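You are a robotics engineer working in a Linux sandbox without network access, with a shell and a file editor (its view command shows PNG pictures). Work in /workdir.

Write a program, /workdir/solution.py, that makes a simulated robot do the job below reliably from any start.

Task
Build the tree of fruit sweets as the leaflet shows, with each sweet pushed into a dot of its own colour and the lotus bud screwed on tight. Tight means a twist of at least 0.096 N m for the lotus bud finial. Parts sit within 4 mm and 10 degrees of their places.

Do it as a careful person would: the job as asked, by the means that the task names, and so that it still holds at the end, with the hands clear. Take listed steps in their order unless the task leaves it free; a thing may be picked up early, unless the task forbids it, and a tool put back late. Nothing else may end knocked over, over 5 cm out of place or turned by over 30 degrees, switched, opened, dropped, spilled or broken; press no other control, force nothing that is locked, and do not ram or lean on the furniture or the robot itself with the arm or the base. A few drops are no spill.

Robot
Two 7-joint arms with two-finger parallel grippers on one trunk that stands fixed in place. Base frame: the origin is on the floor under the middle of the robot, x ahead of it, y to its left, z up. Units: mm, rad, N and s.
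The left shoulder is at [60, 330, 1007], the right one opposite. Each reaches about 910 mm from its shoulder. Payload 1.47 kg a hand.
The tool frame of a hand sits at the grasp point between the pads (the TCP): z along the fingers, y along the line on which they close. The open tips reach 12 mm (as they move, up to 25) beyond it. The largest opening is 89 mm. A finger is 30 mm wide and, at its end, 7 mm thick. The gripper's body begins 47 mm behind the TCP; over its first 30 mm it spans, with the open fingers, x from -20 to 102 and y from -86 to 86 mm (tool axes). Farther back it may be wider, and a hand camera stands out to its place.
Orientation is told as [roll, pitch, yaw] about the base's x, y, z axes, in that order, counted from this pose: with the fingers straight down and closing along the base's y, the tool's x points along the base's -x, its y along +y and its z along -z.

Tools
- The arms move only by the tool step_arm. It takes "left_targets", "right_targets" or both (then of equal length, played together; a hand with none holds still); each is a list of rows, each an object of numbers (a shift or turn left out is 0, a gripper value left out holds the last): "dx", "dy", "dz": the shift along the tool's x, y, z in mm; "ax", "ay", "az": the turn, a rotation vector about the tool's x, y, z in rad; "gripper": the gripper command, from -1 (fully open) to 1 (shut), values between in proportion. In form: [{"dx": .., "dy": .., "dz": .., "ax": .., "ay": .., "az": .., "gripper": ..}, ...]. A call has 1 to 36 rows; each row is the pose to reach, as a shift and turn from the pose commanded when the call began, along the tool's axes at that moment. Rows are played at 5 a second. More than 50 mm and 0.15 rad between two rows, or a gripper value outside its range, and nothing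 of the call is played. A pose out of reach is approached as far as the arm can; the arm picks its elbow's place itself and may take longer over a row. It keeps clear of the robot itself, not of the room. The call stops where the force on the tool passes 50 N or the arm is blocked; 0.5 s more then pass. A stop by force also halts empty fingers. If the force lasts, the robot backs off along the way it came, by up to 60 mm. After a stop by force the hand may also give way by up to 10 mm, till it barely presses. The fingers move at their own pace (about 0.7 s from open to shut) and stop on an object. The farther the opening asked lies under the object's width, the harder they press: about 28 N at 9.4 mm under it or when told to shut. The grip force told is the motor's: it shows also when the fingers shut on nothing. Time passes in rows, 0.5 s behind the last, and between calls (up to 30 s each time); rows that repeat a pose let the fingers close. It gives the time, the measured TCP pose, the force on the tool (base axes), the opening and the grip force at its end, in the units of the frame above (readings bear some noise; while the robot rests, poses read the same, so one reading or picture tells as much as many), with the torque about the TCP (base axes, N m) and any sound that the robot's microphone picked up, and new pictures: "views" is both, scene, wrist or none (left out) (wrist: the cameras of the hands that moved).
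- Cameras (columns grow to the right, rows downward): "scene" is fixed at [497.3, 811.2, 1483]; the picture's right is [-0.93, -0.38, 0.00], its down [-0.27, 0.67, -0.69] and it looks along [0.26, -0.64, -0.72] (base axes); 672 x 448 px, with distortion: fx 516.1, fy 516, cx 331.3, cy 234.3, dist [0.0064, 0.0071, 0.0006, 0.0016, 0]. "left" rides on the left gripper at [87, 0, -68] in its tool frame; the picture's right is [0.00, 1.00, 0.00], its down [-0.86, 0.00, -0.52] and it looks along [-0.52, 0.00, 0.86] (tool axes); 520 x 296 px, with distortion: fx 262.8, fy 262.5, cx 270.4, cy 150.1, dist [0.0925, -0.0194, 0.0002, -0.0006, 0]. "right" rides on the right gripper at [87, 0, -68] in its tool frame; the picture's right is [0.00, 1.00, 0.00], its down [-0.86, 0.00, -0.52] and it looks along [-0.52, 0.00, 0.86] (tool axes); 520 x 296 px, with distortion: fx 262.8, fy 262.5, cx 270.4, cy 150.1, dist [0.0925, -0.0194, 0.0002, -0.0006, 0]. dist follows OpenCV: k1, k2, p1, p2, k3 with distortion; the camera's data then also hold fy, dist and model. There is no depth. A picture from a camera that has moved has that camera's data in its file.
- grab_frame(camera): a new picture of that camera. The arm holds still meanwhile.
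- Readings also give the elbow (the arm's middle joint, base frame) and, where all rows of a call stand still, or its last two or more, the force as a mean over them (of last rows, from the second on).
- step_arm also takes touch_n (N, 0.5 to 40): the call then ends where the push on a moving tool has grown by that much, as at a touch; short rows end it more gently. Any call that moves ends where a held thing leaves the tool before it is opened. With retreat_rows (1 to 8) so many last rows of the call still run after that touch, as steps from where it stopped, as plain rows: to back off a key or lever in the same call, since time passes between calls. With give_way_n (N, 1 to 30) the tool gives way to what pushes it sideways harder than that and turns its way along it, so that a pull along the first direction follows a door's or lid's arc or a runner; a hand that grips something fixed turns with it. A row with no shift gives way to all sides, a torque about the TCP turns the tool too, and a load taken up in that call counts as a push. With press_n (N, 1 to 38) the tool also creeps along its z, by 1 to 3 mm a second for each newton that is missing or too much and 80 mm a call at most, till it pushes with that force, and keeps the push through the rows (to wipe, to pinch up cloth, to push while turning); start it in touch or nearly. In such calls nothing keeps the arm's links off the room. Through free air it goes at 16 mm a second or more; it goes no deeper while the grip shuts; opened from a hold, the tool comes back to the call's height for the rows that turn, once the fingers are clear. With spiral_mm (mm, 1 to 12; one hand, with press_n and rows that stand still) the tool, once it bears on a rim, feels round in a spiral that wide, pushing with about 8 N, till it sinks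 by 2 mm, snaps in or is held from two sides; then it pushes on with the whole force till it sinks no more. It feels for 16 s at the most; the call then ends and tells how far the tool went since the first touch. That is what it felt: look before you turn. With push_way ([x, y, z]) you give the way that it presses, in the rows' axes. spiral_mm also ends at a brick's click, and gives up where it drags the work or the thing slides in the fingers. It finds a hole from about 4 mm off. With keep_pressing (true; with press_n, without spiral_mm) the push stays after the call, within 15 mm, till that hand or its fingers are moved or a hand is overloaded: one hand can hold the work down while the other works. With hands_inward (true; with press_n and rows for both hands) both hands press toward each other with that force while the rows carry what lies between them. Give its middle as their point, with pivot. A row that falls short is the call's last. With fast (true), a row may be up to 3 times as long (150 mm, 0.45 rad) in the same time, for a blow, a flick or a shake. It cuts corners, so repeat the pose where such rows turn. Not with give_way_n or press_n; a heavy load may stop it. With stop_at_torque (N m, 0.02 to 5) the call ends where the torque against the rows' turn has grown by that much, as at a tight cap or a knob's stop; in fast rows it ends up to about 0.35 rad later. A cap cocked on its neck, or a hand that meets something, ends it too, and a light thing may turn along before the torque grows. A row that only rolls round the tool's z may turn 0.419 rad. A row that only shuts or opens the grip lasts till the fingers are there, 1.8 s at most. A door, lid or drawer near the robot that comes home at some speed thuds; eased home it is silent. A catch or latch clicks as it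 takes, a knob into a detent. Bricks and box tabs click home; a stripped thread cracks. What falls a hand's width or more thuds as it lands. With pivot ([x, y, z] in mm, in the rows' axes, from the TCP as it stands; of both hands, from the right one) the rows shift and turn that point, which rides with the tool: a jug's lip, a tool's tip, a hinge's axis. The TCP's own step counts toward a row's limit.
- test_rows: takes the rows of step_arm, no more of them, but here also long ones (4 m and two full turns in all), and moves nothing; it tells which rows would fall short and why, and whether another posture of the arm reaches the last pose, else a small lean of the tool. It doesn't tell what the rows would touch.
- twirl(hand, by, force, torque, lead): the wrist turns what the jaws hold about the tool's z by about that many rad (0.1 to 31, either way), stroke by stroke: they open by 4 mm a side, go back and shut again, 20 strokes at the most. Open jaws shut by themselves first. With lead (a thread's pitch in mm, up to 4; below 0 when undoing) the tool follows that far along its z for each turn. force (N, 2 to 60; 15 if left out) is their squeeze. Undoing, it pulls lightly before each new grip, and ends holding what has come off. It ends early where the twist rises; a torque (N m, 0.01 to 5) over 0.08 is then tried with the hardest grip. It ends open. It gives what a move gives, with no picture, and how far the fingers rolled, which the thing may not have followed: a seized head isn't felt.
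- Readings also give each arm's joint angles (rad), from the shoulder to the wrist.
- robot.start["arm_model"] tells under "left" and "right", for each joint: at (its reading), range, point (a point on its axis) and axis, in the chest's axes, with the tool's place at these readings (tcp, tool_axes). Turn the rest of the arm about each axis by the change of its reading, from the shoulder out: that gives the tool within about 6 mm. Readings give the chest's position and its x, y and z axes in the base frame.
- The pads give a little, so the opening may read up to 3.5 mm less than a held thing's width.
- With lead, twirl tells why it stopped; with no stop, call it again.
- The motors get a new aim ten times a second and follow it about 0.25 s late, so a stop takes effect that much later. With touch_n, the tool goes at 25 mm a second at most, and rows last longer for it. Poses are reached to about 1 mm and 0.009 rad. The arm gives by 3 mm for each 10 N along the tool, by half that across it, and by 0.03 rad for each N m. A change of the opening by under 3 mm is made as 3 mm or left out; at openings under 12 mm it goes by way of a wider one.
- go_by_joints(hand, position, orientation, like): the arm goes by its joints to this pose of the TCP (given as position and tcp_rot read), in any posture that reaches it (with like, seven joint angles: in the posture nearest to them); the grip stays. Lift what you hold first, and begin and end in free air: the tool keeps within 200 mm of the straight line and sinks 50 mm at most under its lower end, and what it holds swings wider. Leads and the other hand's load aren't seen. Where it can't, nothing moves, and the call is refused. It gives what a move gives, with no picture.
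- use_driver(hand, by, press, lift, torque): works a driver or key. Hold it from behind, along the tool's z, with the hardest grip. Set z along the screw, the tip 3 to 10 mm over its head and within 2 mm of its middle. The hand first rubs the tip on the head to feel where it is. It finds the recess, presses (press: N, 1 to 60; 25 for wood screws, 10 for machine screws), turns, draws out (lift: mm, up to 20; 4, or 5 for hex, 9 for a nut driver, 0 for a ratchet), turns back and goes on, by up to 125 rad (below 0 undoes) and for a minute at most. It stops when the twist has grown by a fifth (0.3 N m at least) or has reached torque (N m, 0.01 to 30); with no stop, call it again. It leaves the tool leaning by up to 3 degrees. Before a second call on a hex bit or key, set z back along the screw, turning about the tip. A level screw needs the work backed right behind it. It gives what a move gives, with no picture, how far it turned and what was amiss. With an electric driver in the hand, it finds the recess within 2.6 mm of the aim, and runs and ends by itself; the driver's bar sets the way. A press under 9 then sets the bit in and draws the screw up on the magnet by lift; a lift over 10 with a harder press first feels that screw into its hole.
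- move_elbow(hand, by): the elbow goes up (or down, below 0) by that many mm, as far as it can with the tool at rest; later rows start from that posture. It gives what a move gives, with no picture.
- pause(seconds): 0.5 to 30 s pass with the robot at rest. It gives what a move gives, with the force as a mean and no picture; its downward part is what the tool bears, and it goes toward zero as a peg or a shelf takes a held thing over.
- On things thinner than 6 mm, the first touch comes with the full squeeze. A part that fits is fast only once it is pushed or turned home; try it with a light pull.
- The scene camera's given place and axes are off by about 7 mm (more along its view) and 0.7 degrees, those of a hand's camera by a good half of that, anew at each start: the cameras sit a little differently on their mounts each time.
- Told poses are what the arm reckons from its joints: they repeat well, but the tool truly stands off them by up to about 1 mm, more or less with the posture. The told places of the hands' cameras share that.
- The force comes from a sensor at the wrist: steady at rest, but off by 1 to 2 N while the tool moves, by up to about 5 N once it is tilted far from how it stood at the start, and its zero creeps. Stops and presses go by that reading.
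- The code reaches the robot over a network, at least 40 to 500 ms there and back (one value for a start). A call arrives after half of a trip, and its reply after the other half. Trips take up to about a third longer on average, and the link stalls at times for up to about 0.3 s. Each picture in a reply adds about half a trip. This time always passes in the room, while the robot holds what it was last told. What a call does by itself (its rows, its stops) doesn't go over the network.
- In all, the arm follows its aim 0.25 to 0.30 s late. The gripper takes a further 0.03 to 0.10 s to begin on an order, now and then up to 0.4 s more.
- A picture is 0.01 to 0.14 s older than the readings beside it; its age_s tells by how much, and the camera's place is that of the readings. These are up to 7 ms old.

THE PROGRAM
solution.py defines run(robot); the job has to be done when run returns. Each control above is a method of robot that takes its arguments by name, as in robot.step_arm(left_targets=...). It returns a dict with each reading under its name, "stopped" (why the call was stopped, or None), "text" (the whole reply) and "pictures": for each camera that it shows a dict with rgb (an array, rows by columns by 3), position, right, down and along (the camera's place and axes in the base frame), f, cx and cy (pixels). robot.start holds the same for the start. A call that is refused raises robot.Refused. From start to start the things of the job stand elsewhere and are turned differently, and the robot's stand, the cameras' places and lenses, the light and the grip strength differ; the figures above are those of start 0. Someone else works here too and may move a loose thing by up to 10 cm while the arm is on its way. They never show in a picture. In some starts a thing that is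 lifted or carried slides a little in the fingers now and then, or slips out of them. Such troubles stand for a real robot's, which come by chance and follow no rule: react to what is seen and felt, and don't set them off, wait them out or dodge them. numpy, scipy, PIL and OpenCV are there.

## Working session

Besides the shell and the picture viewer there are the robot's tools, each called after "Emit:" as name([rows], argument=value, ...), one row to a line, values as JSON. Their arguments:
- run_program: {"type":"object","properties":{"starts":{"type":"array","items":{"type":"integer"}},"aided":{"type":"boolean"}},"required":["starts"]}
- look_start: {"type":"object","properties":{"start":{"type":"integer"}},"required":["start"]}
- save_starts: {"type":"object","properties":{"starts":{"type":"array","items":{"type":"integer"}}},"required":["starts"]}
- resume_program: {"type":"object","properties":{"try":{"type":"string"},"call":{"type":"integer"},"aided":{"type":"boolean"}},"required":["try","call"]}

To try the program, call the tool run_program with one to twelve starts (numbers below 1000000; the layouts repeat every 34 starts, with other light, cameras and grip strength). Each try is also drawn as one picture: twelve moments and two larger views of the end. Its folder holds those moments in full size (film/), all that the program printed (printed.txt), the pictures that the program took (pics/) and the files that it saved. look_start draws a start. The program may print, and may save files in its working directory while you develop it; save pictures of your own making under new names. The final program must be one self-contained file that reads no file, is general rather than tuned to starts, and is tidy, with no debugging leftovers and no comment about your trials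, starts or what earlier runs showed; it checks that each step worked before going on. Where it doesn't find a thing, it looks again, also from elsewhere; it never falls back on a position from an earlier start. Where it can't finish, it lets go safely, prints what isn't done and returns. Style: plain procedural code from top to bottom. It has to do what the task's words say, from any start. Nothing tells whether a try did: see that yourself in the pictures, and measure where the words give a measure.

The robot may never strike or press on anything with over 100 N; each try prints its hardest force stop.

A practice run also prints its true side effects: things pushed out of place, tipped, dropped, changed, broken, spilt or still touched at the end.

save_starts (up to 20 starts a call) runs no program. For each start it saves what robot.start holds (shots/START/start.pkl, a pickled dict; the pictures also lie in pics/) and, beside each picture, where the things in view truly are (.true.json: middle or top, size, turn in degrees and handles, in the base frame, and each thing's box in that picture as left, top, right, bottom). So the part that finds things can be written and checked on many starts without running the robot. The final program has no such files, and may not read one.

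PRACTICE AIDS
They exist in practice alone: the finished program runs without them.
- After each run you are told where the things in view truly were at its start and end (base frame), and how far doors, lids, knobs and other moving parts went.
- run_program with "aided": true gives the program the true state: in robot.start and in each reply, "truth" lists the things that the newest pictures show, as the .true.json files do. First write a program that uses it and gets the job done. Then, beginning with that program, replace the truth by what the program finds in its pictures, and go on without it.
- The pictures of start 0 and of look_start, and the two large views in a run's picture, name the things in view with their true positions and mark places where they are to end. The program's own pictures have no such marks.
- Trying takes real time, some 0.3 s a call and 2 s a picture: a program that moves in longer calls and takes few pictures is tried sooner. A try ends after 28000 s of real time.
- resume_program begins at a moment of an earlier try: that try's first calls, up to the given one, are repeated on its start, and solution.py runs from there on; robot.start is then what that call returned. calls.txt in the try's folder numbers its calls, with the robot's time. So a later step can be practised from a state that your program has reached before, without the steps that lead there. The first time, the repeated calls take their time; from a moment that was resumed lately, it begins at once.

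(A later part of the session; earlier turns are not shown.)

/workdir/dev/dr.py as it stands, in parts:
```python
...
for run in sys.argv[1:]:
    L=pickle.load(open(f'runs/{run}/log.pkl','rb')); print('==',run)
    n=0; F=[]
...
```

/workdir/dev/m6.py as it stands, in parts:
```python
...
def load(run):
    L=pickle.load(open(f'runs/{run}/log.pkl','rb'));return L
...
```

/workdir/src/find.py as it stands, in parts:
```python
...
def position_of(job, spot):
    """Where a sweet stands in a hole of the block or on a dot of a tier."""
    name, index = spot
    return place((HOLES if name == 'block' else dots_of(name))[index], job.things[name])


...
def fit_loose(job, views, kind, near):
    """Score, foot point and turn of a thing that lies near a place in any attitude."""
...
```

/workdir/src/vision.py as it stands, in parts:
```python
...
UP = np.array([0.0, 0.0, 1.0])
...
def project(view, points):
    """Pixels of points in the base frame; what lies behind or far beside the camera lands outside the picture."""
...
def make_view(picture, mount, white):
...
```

```bash
cd /workdir; for s in 12 13 15 17; do echo == $s; grep -n -B6 -A2 "left the tool" runs/012_start$s/dev.txt | cut -c1-200 | head -30; done; grep -l "left the tool" runs/*/dev.txt
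```

```text
== 12
43-  = True [784.5 442.9 720. ] 10.0 err [ 0.5 -1.1] 0.0 foot 720.0
44-  #29 54.5 l 3 [788.7 444.3 816.2] [   0.    13.9 -162.5] F [0.1, 0.3, -0.2] T -0.01 w 62.1 0.0  
45-  #30 57.3 l 11 [788.2 444.2 768.3] [   0.    13.9 -162.5] F [-0.3, -0.1, 0.0] T -0.01 w 62.1 0.2 touch 
46-  #31 59.0 l 1 [788.  443.2 768.4] [  -0.1   13.9 -162.5] F [-0.8, 0.4, 0.1] T -0.02 w 39.6 27.8  
47-  #32 60.4 l 4 [788.4 443.9 780.2] [  -0.1   13.9 -162.5] F [-0.3, -0.1, -2.9] T -0.01 w 39.6 27.7  
48-  #33 look left [large leaf tier [784.0, 443.0, 768.0] yaw -80.0 tilt 0 foot 731.0]
49:  #34 62.0 l 15 [783.  431.9 867.2] [   0.1   13.7 -164.6] F [-0.4, -0.1, 0.1] T -0.01 w 0.0 20.8  stopped in row 4 (left hand): the held thing left the tool; the commanded pose is now the measured
50-  #35 look left
51-Not done: the large tier does not go onto its peg
== 13
467-> measured_in bud real 1580
468-  = True [728.  537.1 720. ] 0.0
469-  #314 506.6 l 3 [728.8 537.1 796.6] [   0.     4.3 -162.8] F [-0.2, -0.6, 0.0] T 0.0 w 45.6 0.0  
470-  #315 509.2 l 10 [729.  537.3 753.6] [   0.     4.7 -162.8] F [-0.1, -0.3, -0.2] T -0.01 w 45.6 0.0 touch 
471-  #316 510.8 l 1 [729.  537.3 753.6] [   0.     4.7 -162.8] F [-0.1, -0.2, 0.0] T -0.01 w 28.8 27.1  
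472-  #317 look left
473:  #318 512.9 l 18 [711.3 531.7 998.1] [   0.1    4.8 -162.8] F [-0.3, -0.6, 0.1] T -0.01 w 0.0 20.8  stopped in row 6 (left hand): the held thing left the tool; the commanded pose is now the measu
474-  #319 look left
475-> measured_in small tier real 1605
== 15
356-  = True [598.8 337.2 720. ] 10.5 err [-0.2 -0.8] -0.5 foot 720.0
357-  #244 395.7 l 3 [598.8 337.7 814.6] [   0.1    0.1 -179.1] F [-0.2, 0.1, 0.2] T -0.01 w 46.7 0.1  
358-  #245 398.6 l 11 [599.5 336.9 765.7] [   0.1    0.1 -179.1] F [0.0, -0.1, 0.1] T -0.02 w 46.7 0.1 touch 
359-  #246 399.8 l 1 [599.4 336.8 765.7] [   0.1    0.1 -179.1] F [0.3, -0.1, 0.0] T 0.0 w 24.7 27.8  
360-  #247 401.2 l 4 [598.9 336.7 777.8] [   0.1    0.1 -179.2] F [0.0, -0.1, -0.8] T -0.01 w 24.7 27.9  
361-  #248 look left [small leaf tier [599.0, 337.0, 768.0] yaw -79.0 tilt 0 foot 732.0]
362:  #249 403.1 l 14 [599.2 336.1 971.8] [  -0.2    0.  -179.2] F [-0.1, 0.0, 0.3] T -0.01 w 0.0 19.8  stopped in row 6 (left hand): the held thing left the tool; the commanded pose is now the measur
363-  #250 look left
364-Not done: the small tier does not go onto its peg
== 17
43-  = True [789.2 331.2 720. ] -8.3 err [0.2 0.2] -0.3 foot 720.0
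44-  #29 53.7 l 3 [791.2 331.4 815. ] [ -0.3   9.3 180. ] F [0.0, 0.2, -0.2] T -0.01 w 62.0 0.1  
45-  #30 57.3 l 11 [792.2 331.6 768.1] [   0.3    9.1 -179.9] F [0.4, 0.5, -0.3] T -0.03 w 62.0 0.0 touch 
46-  #31 59.1 l 1 [792.  331.7 767.9] [   0.3    9.  -179.9] F [0.4, 0.6, -0.4] T -0.02 w 39.6 27.8  
47-  #32 60.6 l 4 [792.3 331.  779.3] [ -0.2   8.9 180. ] F [0.5, 0.6, -3.3] T -0.02 w 39.6 27.6  
48-  #33 look left [large leaf tier [789.0, 331.0, 768.0] yaw -98.0 tilt 0 foot 731.0]
49:  #34 63.1 l 12 [703.9 215.4 867. ] [   0.1    9.4 -166.3] F [0.4, 0.4, -0.2] T -0.01 w 0.0 20.8  stopped in row 7 (left hand): the held thing left the tool; the commanded pose is now the measured 
50-  #35 look left
51-Not done: the large tier does not go onto its peg
runs/012_start12/dev.txt
runs/012_start13/dev.txt
runs/012_start15/dev.txt
runs/012_start17/dev.txt
runs/012_start22/dev.txt
```

```bash
cd /workdir; cat > dev/t10.py <<'E'
import pickle,sys,time; sys.path[:0]=['src']
from job import *
N={'red':'chilli','yellow':'mango ','orange':'orange','purple':'mangosteen','pink':'rose','bud':'bud','small tier':'small','large tier':'large'}
cases=[(3,38,'bud'),(6,38,'bud'),(8,40,'bud'),(3,78,'orange'),(3,94,'purple'),(3,215,'pink'),(3,231,'yellow'),(3,231,'red'),(8,80,'yellow'),(8,96,'purple'),(8,225,'red'),(8,257,'yellow')]
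ims=[];D={}
for s,i,kind in cases:
    L=D.setdefault(s,pickle.load(open(f'runs/013_start{s}/log.pkl','rb')))
    idx=[k for k in range(i,i+6) if L[k][0]=='grab_frame' and 'left' in L[k][2]['pictures']]; st=L[idx[0]][3]; job=SimpleNamespace(**st)
    views=[make_view(L[k][2]['pictures']['left'],job.mounts['left'],job.whites['left']) for k in idx]
    v=views[0]; near=v.origin+v.axes[:,2]*330
    sc,foot,turn=fit_loose(job,views,kind,near); c=foot+turn.apply(UP)*(22 if kind=='bud' else 8)
    row=[]
    for v in views[1:3]:
        x,y=project(v,c).round().astype(int); R=36
        crop=lambda a: cv2.resize(cv2.getRectSubPix(np.ascontiguousarray(a),(2*R,2*R),(float(x),float(y))),(130,130),interpolation=cv2.INTER_CUBIC)
        h,sa,va=cv2.split(cv2.cvtColor(v.rgb,cv2.COLOR_RGB2HSV))
        g=lambda a: np.dstack([crop(np.uint8(np.clip(a,0,1)*255))]*3)
        row+=[crop(v.picture['rgb']),g(sa),g(sa*va)]
    ims.append(np.hstack(row))
cv2.imwrite('/tmp/a.png',np.vstack([np.hstack(ims[k:k+2]) for k in range(0,len(ims),2)])[...,::-1])
E
python dev/t10.py && echo ok
```

```text
ok
```

View /tmp/a.png

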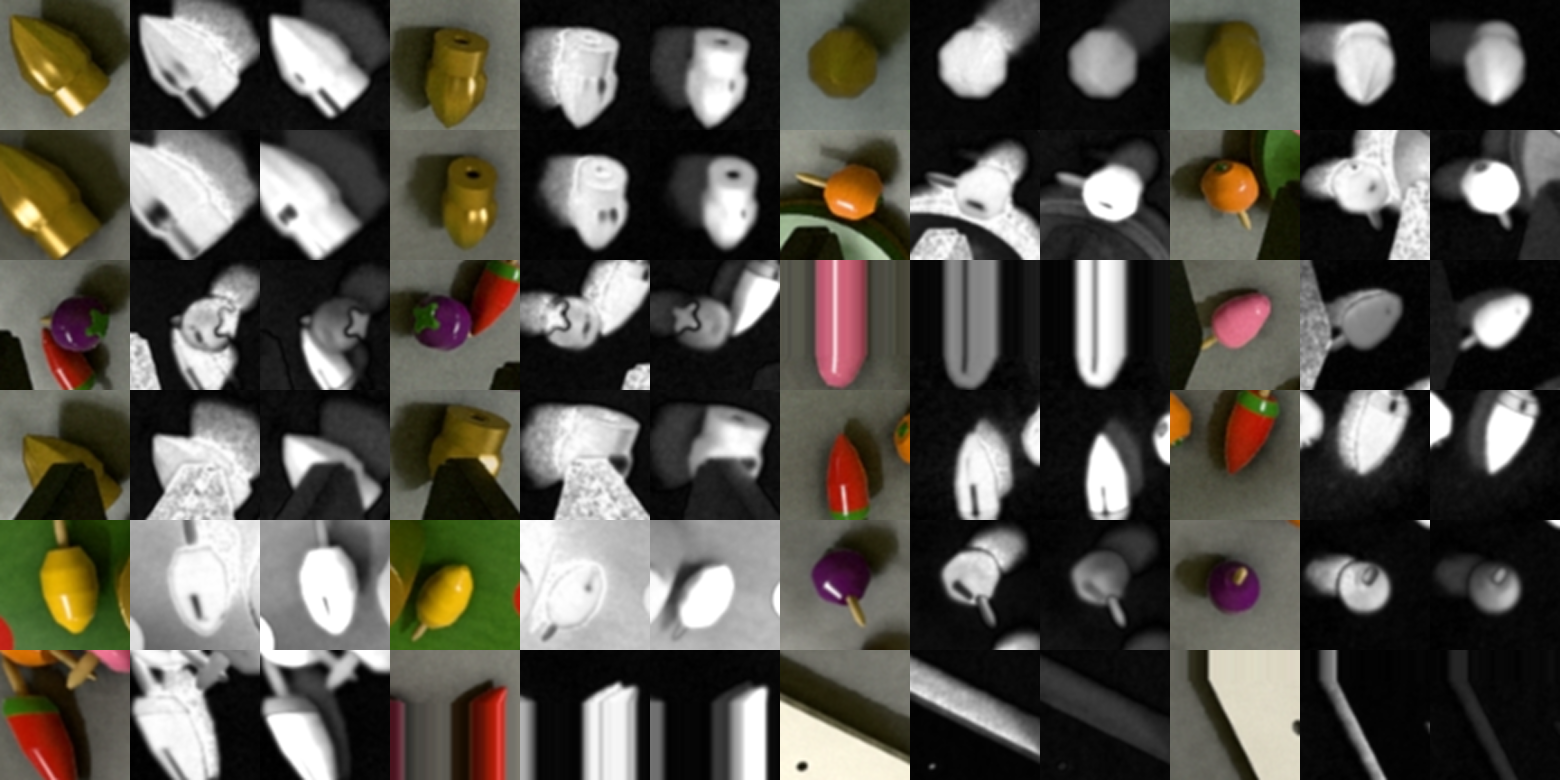

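```bash
cd /workdir; cat > dev/t11.py <<'E'
import pickle,sys,time; sys.path[:0]=['src']
from job import *
ims=[]
for run in ('011_start6','011_start11'):
    L=pickle.load(open(f'runs/{run}/log.pkl','rb')); done=set(); last=None
    for k,(n,kw,r,st) in enumerate(L):
        if n!='grab_frame' or kw['camera']=='scene': continue
        new=[s for s in st['sweets'] if s[0]!='block' and s not in done]
        if new:
            done|=set(new); job=SimpleNamespace(**st); row=[]
            for kk in (last,k):
                cam=L[kk][1]['camera']; v=make_view(L[kk][2]['pictures'][cam],job.mounts[cam],job.whites[cam])
                p=position_of(job,new[0]); x,y=project(v,p+8*UP); R=55
                im=cv2.resize(cv2.getRectSubPix(v.picture['rgb'],(2*R,2*R),(float(x),float(y))),(150,150),interpolation=cv2.INTER_CUBIC)
                d=v.origin-p; cv2.putText(im,f'{np.degrees(np.arctan2(np.hypot(*d[:2]),d[2])):.0f}',(3,12),0,0.45,(0,255,255),1); row.append(im)
            ims.append(np.hstack(row))
        last=k
cv2.imwrite('/tmp/a.png',np.vstack([np.hstack(ims[k:k+5]) for k in range(0,30,5)])[...,::-1])
E
python dev/t11.py && echo ok
```

```text
Traceback (most recent call last):
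  File "/workdir/dev/t11.py", line 18, in <module>
    cv2.imwrite('/tmp/a.png',np.vstack([np.hstack(ims[k:k+5]) for k in range(0,30,5)])[...,::-1])
                                        ~~~~~~~~~^^^^^^^^^^^^
ValueError: need at least one array to concatenate
```

```bash
cd /workdir; sed -i 's/for k in range(0,30,5)/for k in range(0,len(ims)-4,5)/' dev/t11.py; python dev/t11.py && echo ok
```

```text
ok
```

View /tmp/a.png

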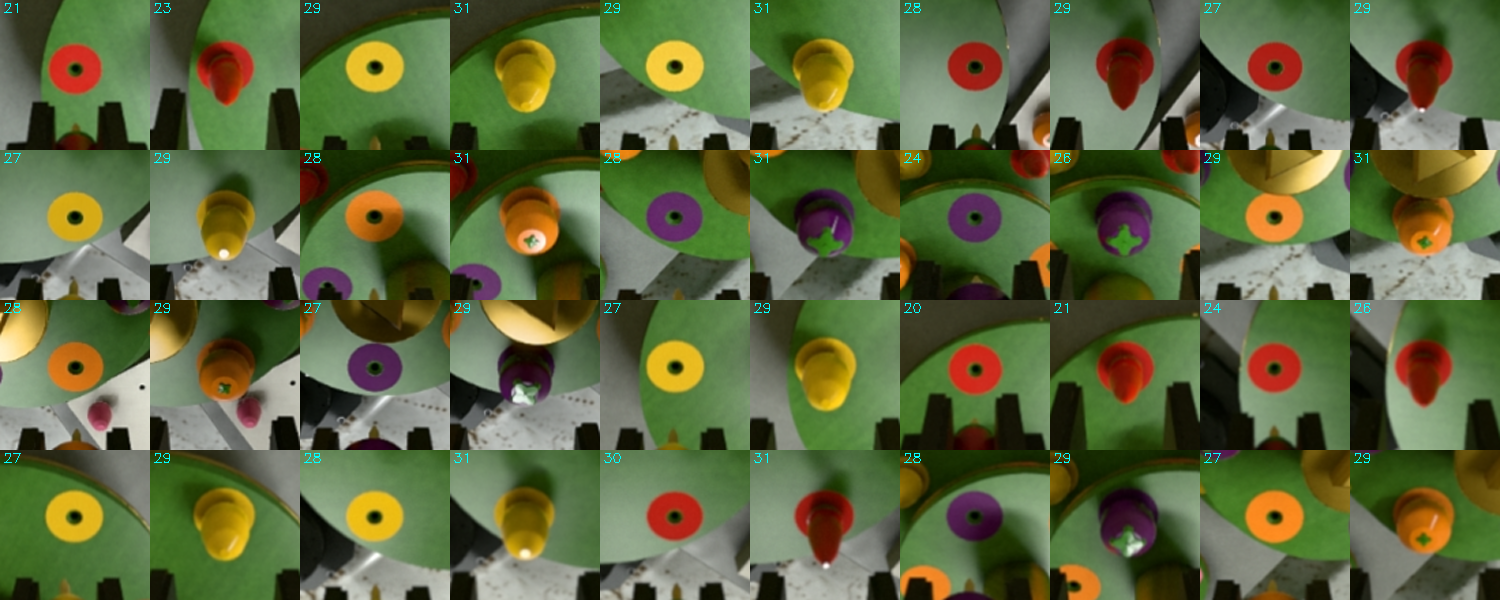

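```bash
cd /workdir; for s in 12 13 14 15 16 17 18 19 20 21 22 23; do echo -n "$s: "; awk '/^> stack_tier/{t=$3} /^> settle/{n=0; on=t} on!=""&&/touch/{n++} /= settle/{ if(on!="") printf "%s:%d ", on, n; on=""; t=""}' runs/012_start$s/dev.txt; echo; done; for s in 14 16 18 19 20 21 22 23; do awk '/^> stack_tier large/{on=1} /^> calibrate right/{on=0} on' runs/012_start$s/dev.txt > /tmp/x.txt; if [ $(grep -c touch /tmp/x.txt) -gt 4 ]; then echo == $s; cut -c1-150 /tmp/x.txt; fi; done
```

```text
12: 
13: large:1 medium:1 small:1 
14: large:5 medium:1 small:1 
15: large:1 medium:1 
16: large:1 medium:1 small:1 
17: 
18: large:7 medium:1 small:1 
19: large:1 medium:1 small:1 
20: large:1 medium:1 small:1 
21: large:1 medium:1 small:1 
22: large:1 medium:1 small:1 
23: large:1 medium:1 small:1 
== 14
> stack_tier large tier real 173
  #27 59.2 l 11 [818.7 385.1 837.7] [   0.2   18.2 -167.4] F [-0.1, -0.1, -0.1] T 0.01 w 62.0 0.0  
  #28 look left
> measured_in large tier real 182
  = True [812.9 383.8 720. ] 1.2 err [0.9 0.8] 0.2 foot 720.0
  #29 61.3 l 3 [818.1 384.8 815.8] [   0.2   18.3 -167.4] F [-0.1, 0.0, 0.0] T 0.01 w 62.0 0.0  
  #30 64.3 l 11 [818.1 385.1 768.6] [   0.2   18.2 -167.4] F [-0.1, -0.1, 0.1] T 0.01 w 62.0 0.1 touch 
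  #31 66.4 l 1 [818.1 384.9 768.8] [   0.2   18.2 -166.9] F [0.3, -0.1, 0.1] T -0.01 w 39.5 28.6  
  #32 68.1 l 4 [818.  385.1 779.8] [  -0.2   18.5 -167.5] F [-0.2, 0.2, -2.7] T -0.02 w 39.5 28.1  
  #33 look left [large leaf tier [812.0, 384.0, 768.0] yaw -89.0 tilt 0 foot 730.0]
  #34 72.3 l 14 [579.8 169.4 850.9] [  0.   18.  143.7] F [-0.1, 0.0, -2.6] T 0.0 w 39.5 27.5  
  #35 look left [large leaf tier [575.0, 173.0, 839.0] yaw -137.0 tilt 0 foot 802.0]
> settle real 223
  #36 74.1 l 2 [579.  169.8 836.6] [ -0.1  18.6 143.6] F [0.0, 0.1, -3.1] T 0.0 w 39.5 28.3  
  #37 76.2 l 9 [578.8 169.6 828.9] [ -0.1  18.4 143.7] F [0.0, -0.1, -2.8] T 0.0 w 39.5 27.8 touch stopped in row 6 (left hand): the force on the tool
  #38 77.7 l 3 [579.1 169.8 837. ] [ -0.1  18.4 143.7] F [-0.1, 0.0, -2.8] T -0.01 w 39.5 27.9  
  #39 78.9 l 2 [579.2 170.4 837.6] [  0.   18.5 148.7] F [0.1, -0.2, -2.9] T 0.01 w 39.5 28.1  
  #40 81.1 l 9 [579.6 170.2 829.2] [  0.1  18.1 149.1] F [-0.6, 0.0, -1.6] T -0.03 w 39.5 28.3 touch stopped in row 6 (left hand): the force on the to
  #41 82.6 l 3 [579.7 170.1 837.5] [  0.   18.2 149.1] F [0.2, -0.2, -2.8] T 0.0 w 39.5 27.7  
  #42 84.0 l 3 [578.5 169.7 837.2] [ -0.1  18.2 137.7] F [0.0, -0.1, -3.1] T 0.0 w 39.5 28.0  
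  #43 86.1 l 9 [578.5 169.2 829.9] [ -0.1  18.2 137.8] F [0.4, -0.3, -2.6] T 0.01 w 39.5 28.1 touch stopped in row 6 (left hand): the force on the too
  #44 87.6 l 3 [577.9 170.4 837.4] [  0.5  18.3 137.9] F [0.0, 0.0, -2.8] T 0.0 w 39.5 27.9  
  #45 88.9 l 2 [580.8 168.9 837.4] [  0.   18.3 143.4] F [-0.1, 0.1, -2.8] T -0.01 w 39.5 27.4  
  #46 91.1 l 9 [580.9 169.9 829.1] [ -0.1  18.1 143.4] F [-0.5, 0.1, -2.0] T 0.0 w 39.5 28.2 touch stopped in row 7 (left hand): the force on the tool
  #47 92.5 l 3 [580.1 169.7 837.5] [  0.   18.6 143.4] F [-0.3, 0.1, -2.9] T -0.01 w 39.5 27.5  
  #48 93.8 l 2 [577.  170.8 837.3] [ -0.1  18.6 143.4] F [0.2, 0.1, -2.7] T -0.01 w 39.5 28.1  
  #49 96.7 l 9 [577.7 170.7 820.7] [ -0.1  18.9 143.6] F [1.5, -0.8, -2.0] T 0.08 w 39.5 27.8 touch stopped in row 9 (left hand): the force on the too
  = settle True left tilt 18
  #50 97.9 l 1 [577.8 170.7 820.8] [ -0.1  18.9 143.5] F [0.0, 0.1, 0.2] T -0.01 w 62.0 0.1  
  #51 99.6 l 4 [577.5 170.7 890.7] [ -0.1  18.9 143.6] F [0.1, -0.2, 0.0] T 0.0 w 62.0 0.1  
  #52 look left
> measured_in large tier real 307
  = True [573.8 174.8 772. ] -47.4 err [ 0.8 -0.2] -0.4 foot 772.0
== 18
> stack_tier large tier real 191
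  #39 70.7 l 10 [790.3 426.8 837.3] [  -0.1   13.6 -172.5] F [0.0, -0.1, -0.3] T 0.0 w 62.1 0.0  
  #40 look left
> measured_in large tier real 203
  = True [787.  425.9 720. ] -6.2 err [ 1.  -0.1] -0.2 foot 720.0
  #41 72.3 l 3 [791.6 426.1 815.5] [   0.    13.6 -172.5] F [-0.2, -0.2, -0.2] T 0.0 w 62.1 0.1  
  #42 75.2 l 11 [791.5 426.3 768. ] [   0.2   14.  -172.5] F [0.1, 0.0, 0.1] T 0.0 w 62.1 0.1 touch 
  #43 77.0 l 1 [791.3 426.4 767.8] [   0.1   14.  -172.5] F [0.1, -0.9, -0.1] T -0.01 w 39.7 28.0  
  #44 78.5 l 4 [790.7 426.2 779.3] [   0.1   14.  -172.5] F [-0.3, -0.1, -2.7] T 0.0 w 39.7 28.2  
  #45 look left [large leaf tier [785.0, 425.0, 768.0] yaw -96.0 tilt 0 foot 731.0]
  #46 82.1 l 13 [654.  172.1 849.9] [  -0.2   13.8 -150.4] F [-0.3, 0.1, -3.2] T -0.01 w 39.7 27.9  
  #47 look left [large leaf tier [649.0, 170.0, 838.0] yaw -74.0 tilt 0 foot 801.0]
> settle real 247
  #48 83.5 l 2 [653.4 172.3 836.2] [  -0.2   13.8 -150.4] F [0.0, 0.0, -2.9] T 0.0 w 39.7 28.2  
  #49 85.5 l 9 [653.4 172.8 827.2] [  -0.2   13.8 -150.4] F [0.1, -0.2, -3.0] T 0.01 w 39.7 27.1 touch stopped in row 7 (left hand): the force on the 
  #50 86.6 l 2 [653.7 172.4 829.1] [   0.1   13.5 -150.3] F [0.3, 1.0, -2.5] T -0.02 w 39.7 28.1  
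  #51 88.1 l 6 [653.9 172.8 828.1] [   0.    13.6 -150.4] F [0.3, 2.3, -2.2] T -0.04 w 39.7 28.2 touch stopped in row 4 (left hand): the force on the 
  #52 89.4 l 3 [652.8 171.3 836.5] [   0.1   13.5 -150.3] F [0.1, 0.3, -3.3] T -0.01 w 39.7 28.3  
  #53 90.5 l 2 [652.5 172.2 836.7] [   0.    14.  -144.7] F [-0.2, -0.5, -2.9] T 0.0 w 39.7 27.3  
  #54 92.4 l 9 [653.  173.6 829.1] [   0.1   13.8 -144.3] F [0.1, 1.9, -2.5] T -0.03 w 39.7 27.5 touch stopped in row 6 (left hand): the force on the 
  #55 93.7 l 3 [652.7 172.1 836.9] [   0.2   13.7 -144.3] F [0.3, -0.3, -3.2] T 0.01 w 39.7 28.0  
  #56 95.0 l 3 [653.9 171.7 837. ] [   0.1   13.8 -156. ] F [0.1, -0.3, -2.9] T 0.01 w 39.7 28.0  
  #57 96.9 l 9 [653.5 172.5 828.2] [  -0.1   13.9 -156. ] F [0.7, 1.7, -2.6] T 0.01 w 39.7 27.3 touch stopped in row 6 (left hand): the force on the t
  #58 98.2 l 3 [653.1 171.  837.1] [   0.1   13.8 -156. ] F [-0.3, 0.0, -3.4] T -0.01 w 39.7 27.6  
  #59 99.4 l 2 [655.4 173.  835.8] [   0.1   13.9 -150.4] F [0.0, 0.0, -3.3] T 0.0 w 39.7 28.0  
  #60 101.4 l 9 [654.9 173.5 828.1] [  -0.1   13.8 -150.5] F [0.7, 1.3, -3.8] T 0.0 w 39.7 27.8 touch stopped in row 7 (left hand): the force on the t
  #61 102.7 l 3 [654.3 172.7 837.3] [   0.    13.8 -150.5] F [0.1, -0.4, -3.1] T 0.01 w 39.7 28.3  
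  #62 103.8 l 2 [651.6 171.4 837. ] [   0.    13.8 -150.5] F [0.1, -0.2, -3.3] T 0.0 w 39.7 28.3  
  #63 105.8 l 9 [652.5 172.9 829.5] [  -0.1   13.9 -150.5] F [1.3, 1.8, -2.8] T -0.03 w 39.7 27.7 touch stopped in row 6 (left hand): the force on the
  #64 107.1 l 3 [651.2 171.  836.4] [   0.1   13.6 -150.5] F [0.0, -0.2, -3.1] T 0.0 w 39.7 27.9  
  #65 108.2 l 2 [652.  173.2 836.4] [   0.1   13.6 -150. ] F [0.0, -0.4, -3.2] T 0.01 w 39.7 27.5  
  #66 110.7 l 9 [652.7 173.2 819.7] [   0.3   13.7 -150. ] F [1.6, -0.9, -2.6] T -0.02 w 39.7 27.9 touch stopped in row 9 (left hand): the force on th
  = settle True left tilt 14
  #67 111.8 l 1 [652.7 173.2 819.8] [   0.3   13.7 -150. ] F [-0.2, -0.3, -0.2] T 0.0 w 62.3 0.1  
  #68 113.3 l 4 [652.2 172.9 889.7] [  -0.2   14.  -150.2] F [-0.1, -0.2, -0.1] T 0.0 w 62.3 0.1  
  #69 look left
> measured_in large tier real 357
  = True [649.2 170.5 772. ] 16.8 err [1.2 0.5] -0.2 foot 772.0
```

```bash
cd /workdir; awk '/^> screw_bud/{on=1} on' runs/012_start16/dev.txt | cut -c1-260; python - <<'E'
import pickle
L=pickle.load(open('runs/011_start6/log.pkl','rb'))
for n,kw,r,st in L:
    if n=='twirl': print(kw,{k:v for k,v in r.items() if k not in('pictures','truth','text') and not k.startswith('right')}); print(r['text'][-300:])
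E
```

```text
> screw_bud real 1518
  #320 511.9 r 18 [ 532.5 -499.4 1046.8] [  -0.3    0.  -112.1] F [-0.7, 0.0, 0.5] T 0.0 w 32.6 0.2  
  #321 514.4 r 0 [ 530.6 -499.5 1046.8] [  0.   0. 160.] F [-0.7, -0.4, 0.4] T 0.0 w 32.6 0.1  
  #322 517.0 l 9 [545.7 440.5 818.1] [  -0.2   -0.3 -166.9] F [-0.4, -0.2, -0.1] T -0.01 w 46.1 0.1  
  #323 look left
> measured_in bud real 1540
  = False [546. 440. 720.] 0.0
> locate bud real 1541
  #324 520.0 l 11 [ 525.7  435.4 1007.2] [   0.1   25.6 -167.3] F [-0.1, -0.6, 0.2] T 0.02 w 89.0 0.1  
  #325 look left
> measured_in bud real 1547
  = False [546. 440. 720.] 0.0
  #326 523.3 l 12 [ 548.4  489.7 1006.9] [  0.    6.  -92.8] F [-0.4, -0.5, -0.1] T -0.01 w 89.0 0.1  
  #327 look left
> measured_in bud real 1556
  = True [714.1 537.6 720. ] 0.0
  located bud [714.1 537.6 720.    0. ]
  #328 527.6 l 17 [714.4 537.  816.9] [   0.     0.  -162.4] F [-0.2, -0.2, -0.1] T 0.0 w 46.1 0.1  
  #329 look left
> measured_in bud real 1568
  = True [715.8 538.  720. ] 0.0
  #330 528.9 l 3 [716.3 538.1 796.5] [   0.     0.1 -162.4] F [-0.3, -0.3, -0.5] T 0.0 w 46.1 0.0  
  #331 531.5 l 10 [715.9 538.1 752.5] [   0.     0.1 -162.4] F [-0.4, -0.2, -0.1] T -0.01 w 46.1 0.0 touch 
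  #332 532.7 l 1 [716.  538.  752.7] [   0.     0.1 -162.4] F [-0.1, -0.3, 0.0] T 0.0 w 28.5 27.8  
  #333 look left
  #334 536.8 l 17 [ 591.7  178.  1032.4] [  0.1   0.  164.1] F [-0.2, -0.3, -0.7] T 0.0 w 28.5 28.4  
  #335 look left
> measured_in small tier real 1594
  = True [593.2 177.9 892. ] 13.7 err [1.2 0.9] -0.3 foot 892.0
> settle real 1595
  #336 538.3 l 4 [ 593.3  178.1 1001.2] [  0.1   0.  164.1] F [-0.5, -0.1, -0.6] T 0.0 w 28.5 27.8  
  #337 540.1 l 6 [593.5 177.6 990.8] [  0.    0.  164.1] F [-0.9, -0.4, 2.6] T 0.0 w 28.5 27.7 touch 
  = settle True left tilt 0
  #338 look left
  #339 541.2 l 1 [593.1 177.9 989.2] [  0.    0.  163.9] F [-0.4, -0.2, -0.2] T -0.01 w 46.1 0.2  
  #340 542.6 l 4 [ 593.1  177.9 1054.6] [  0.    0.  163.9] F [-0.6, -0.3, -0.2] T 0.0 w 46.1 0.1  
  #341 look left
  #342 543.6 l 2 [ 592.8  178.5 1015.2] [  0.    0.  163.9] F [-0.5, -0.1, 0.0] T -0.01 w 43.2 0.2  
  #343 545.1 l 4 [593.1 178.3 985.8] [  0.    0.  163.9] F [-0.3, -0.2, -0.2] T -0.01 w 43.2 0.0  
  #344 564.5 l 0 [592.8 177.6 984.9] [ -0.3  -0.3 -11.6] F [-0.5, -0.3, -0.3] T 0.0 w 41.9 0.0  
w: [128.8, -353.1, 1296.0]
chest position: [-0.0, -0.1, 1007.0]
chest axes: [[1.0, 0.0, 0.0], [0.0, 1.0, 0.0], [0.0, 0.0, 1.0]]
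fingers rolled: 6.301
strokes: 3
  #345 569.7 l 23 [593.3 177.7 984.8] [  0.1  -0.1 156.9] F [-0.6, -0.2, 0.1] T -0.01 w 41.9 0.0  
  #346 570.7 l 2 [593.3 177.7 984.8] [  0.1  -0.1 163.9] F [-0.5, -0.4, 0.2] T 0.0 w 41.9 0.0  
  #347 590.3 l 0 [593.  177.3 983.5] [ -0.1   0.  -17.1] F [-0.6, -0.3, -0.2] T 0.0 w 41.9 0.0  
w: [128.8, -353.1, 1296.0]
chest position: [-0.0, -0.1, 1007.0]
chest axes: [[1.0, 0.0, 0.0], [0.0, 1.0, 0.0], [0.0, 0.0, 1.0]]
fingers rolled: 6.301
strokes: 3
  #348 595.5 l 23 [593.2 178.3 984. ] [ -0.2  -0.4 149.7] F [-0.4, -0.2, 0.0] T 0.0 w 41.9 0.1  
  #349 596.7 l 3 [593.6 178.2 983.8] [ -0.2   0.  164. ] F [-0.4, -0.2, -0.2] T 0.0 w 41.9 0.1  
  #350 616.5 l 0 [592.2 178.9 983. ] [ -0.1  -0.3 -17.2] F [-0.5, -0.1, -0.3] T 0.0 w 41.9 0.1  
w: [128.8, -353.1, 1296.0]
chest position: [-0.0, -0.1, 1007.0]
chest axes: [[1.0, 0.0, 0.0], [0.0, 1.0, 0.0], [0.0, 0.0, 1.0]]
fingers rolled: 6.301
strokes: 3
  #351 621.7 l 23 [592.9 178.6 982.5] [  0.2  -0.2 150.1] F [-0.9, 0.1, -0.1] T -0.01 w 41.9 0.0  
  #352 622.9 l 3 [593.4 178.1 982.7] [  0.1  -0.2 163.9] F [-0.7, 0.0, -0.2] T 0.0 w 41.9 0.1  
  #353 642.5 l 0 [593.2 179.3 981.7] [ -0.4  -0.1 -17.2] F [-0.6, -0.1, -0.3] T 0.0 w 41.9 0.1  
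w: [128.8, -353.1, 1296.0]
chest position: [-0.0, -0.1, 1007.0]
chest axes: [[1.0, 0.0, 0.0], [0.0, 1.0, 0.0], [0.0, 0.0, 1.0]]
fingers rolled: 6.301
strokes: 3
  #354 647.7 l 23 [592.7 177.7 981.5] [ -0.1  -0.2 149.7] F [-1.0, 0.2, 0.0] T 0.0 w 41.9 0.0  
  #355 648.9 l 3 [593.2 178.  981.8] [  0.   -0.2 164.2] F [-0.6, 0.1, -0.1] T 0.0 w 41.9 0.2  
  #356 668.4 l 0 [593.3 177.8 980.9] [ -0.4  -0.1 -17.2] F [-0.4, 0.1, 0.2] T 0.0 w 41.9 0.0  
w: [128.8, -353.1, 1296.0]
chest position: [-0.0, -0.1, 1007.0]
chest axes: [[1.0, 0.0, 0.0], [0.0, 1.0, 0.0], [0.0, 0.0, 1.0]]
fingers rolled: 6.301
strokes: 3
  #357 673.8 l 23 [593.  178.1 981. ] [ -0.2  -0.4 149.7] F [-0.5, 0.3, 0.4] T 0.0 w 41.9 0.1  
  #358 675.0 l 3 [592.6 178.1 980.6] [ -0.1   0.  164.1] F [-0.4, 0.1, 0.0] T 0.0 w 41.9 0.1  
  #359 694.3 l 0 [592.1 178.5 979.7] [  0.    0.  -16.7] F [-0.5, 0.1, 0.1] T -0.01 w 41.9 0.1  
w: [128.8, -353.1, 1296.0]
chest position: [-0.0, -0.1, 1007.0]
chest axes: [[1.0, 0.0, 0.0], [0.0, 1.0, 0.0], [0.0, 0.0, 1.0]]
fingers rolled: 6.301
strokes: 3
  #360 699.5 l 23 [593.7 177.9 979.3] [  0.2   0.1 149.4] F [-0.6, 0.4, 0.4] T 0.0 w 41.9 0.0  
  #361 700.7 l 3 [593.1 177.7 979.9] [  0.   0. 164.] F [-0.3, 0.0, 0.3] T 0.0 w 41.9 0.1  
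  #362 712.7 l 0 [592.9 178.  980. ] [  0.2   0.  153.8] F [-0.3, 0.1, 0.3] T 0.0 w 41.9 0.1  the twist at the wrist rose to the torque asked for
0]
chest axes: [[1.0, 0.0, 0.0], [0.0, 1.0, 0.0], [0.0, 0.0, 1.0]]
fingers rolled: 0.035
strokes: 2
stopped: the twist at the wrist rose to the torque asked for
  #363 713.9 l 3 [ 593.3  178.3 1029.9] [  0.2   0.  153.7] F [-0.4, 0.1, 0.5] T 0.0 w 60.2 0.0  
  #364 look left
  #365 716.4 l 9 [ 529.6  500.3 1048. ] [  0.    0.1 153.9] F [-0.7, -0.1, 0.3] T 0.0 w 60.2 0.1  
  #366 718.1 l 0 [ 530.5  499.1 1046.7] [   0.     0.  -160.1] F [-0.8, 0.0, 0.6] T 0.0 w 60.2 0.0  
  #367 look scene
real 2263 calls 367
```

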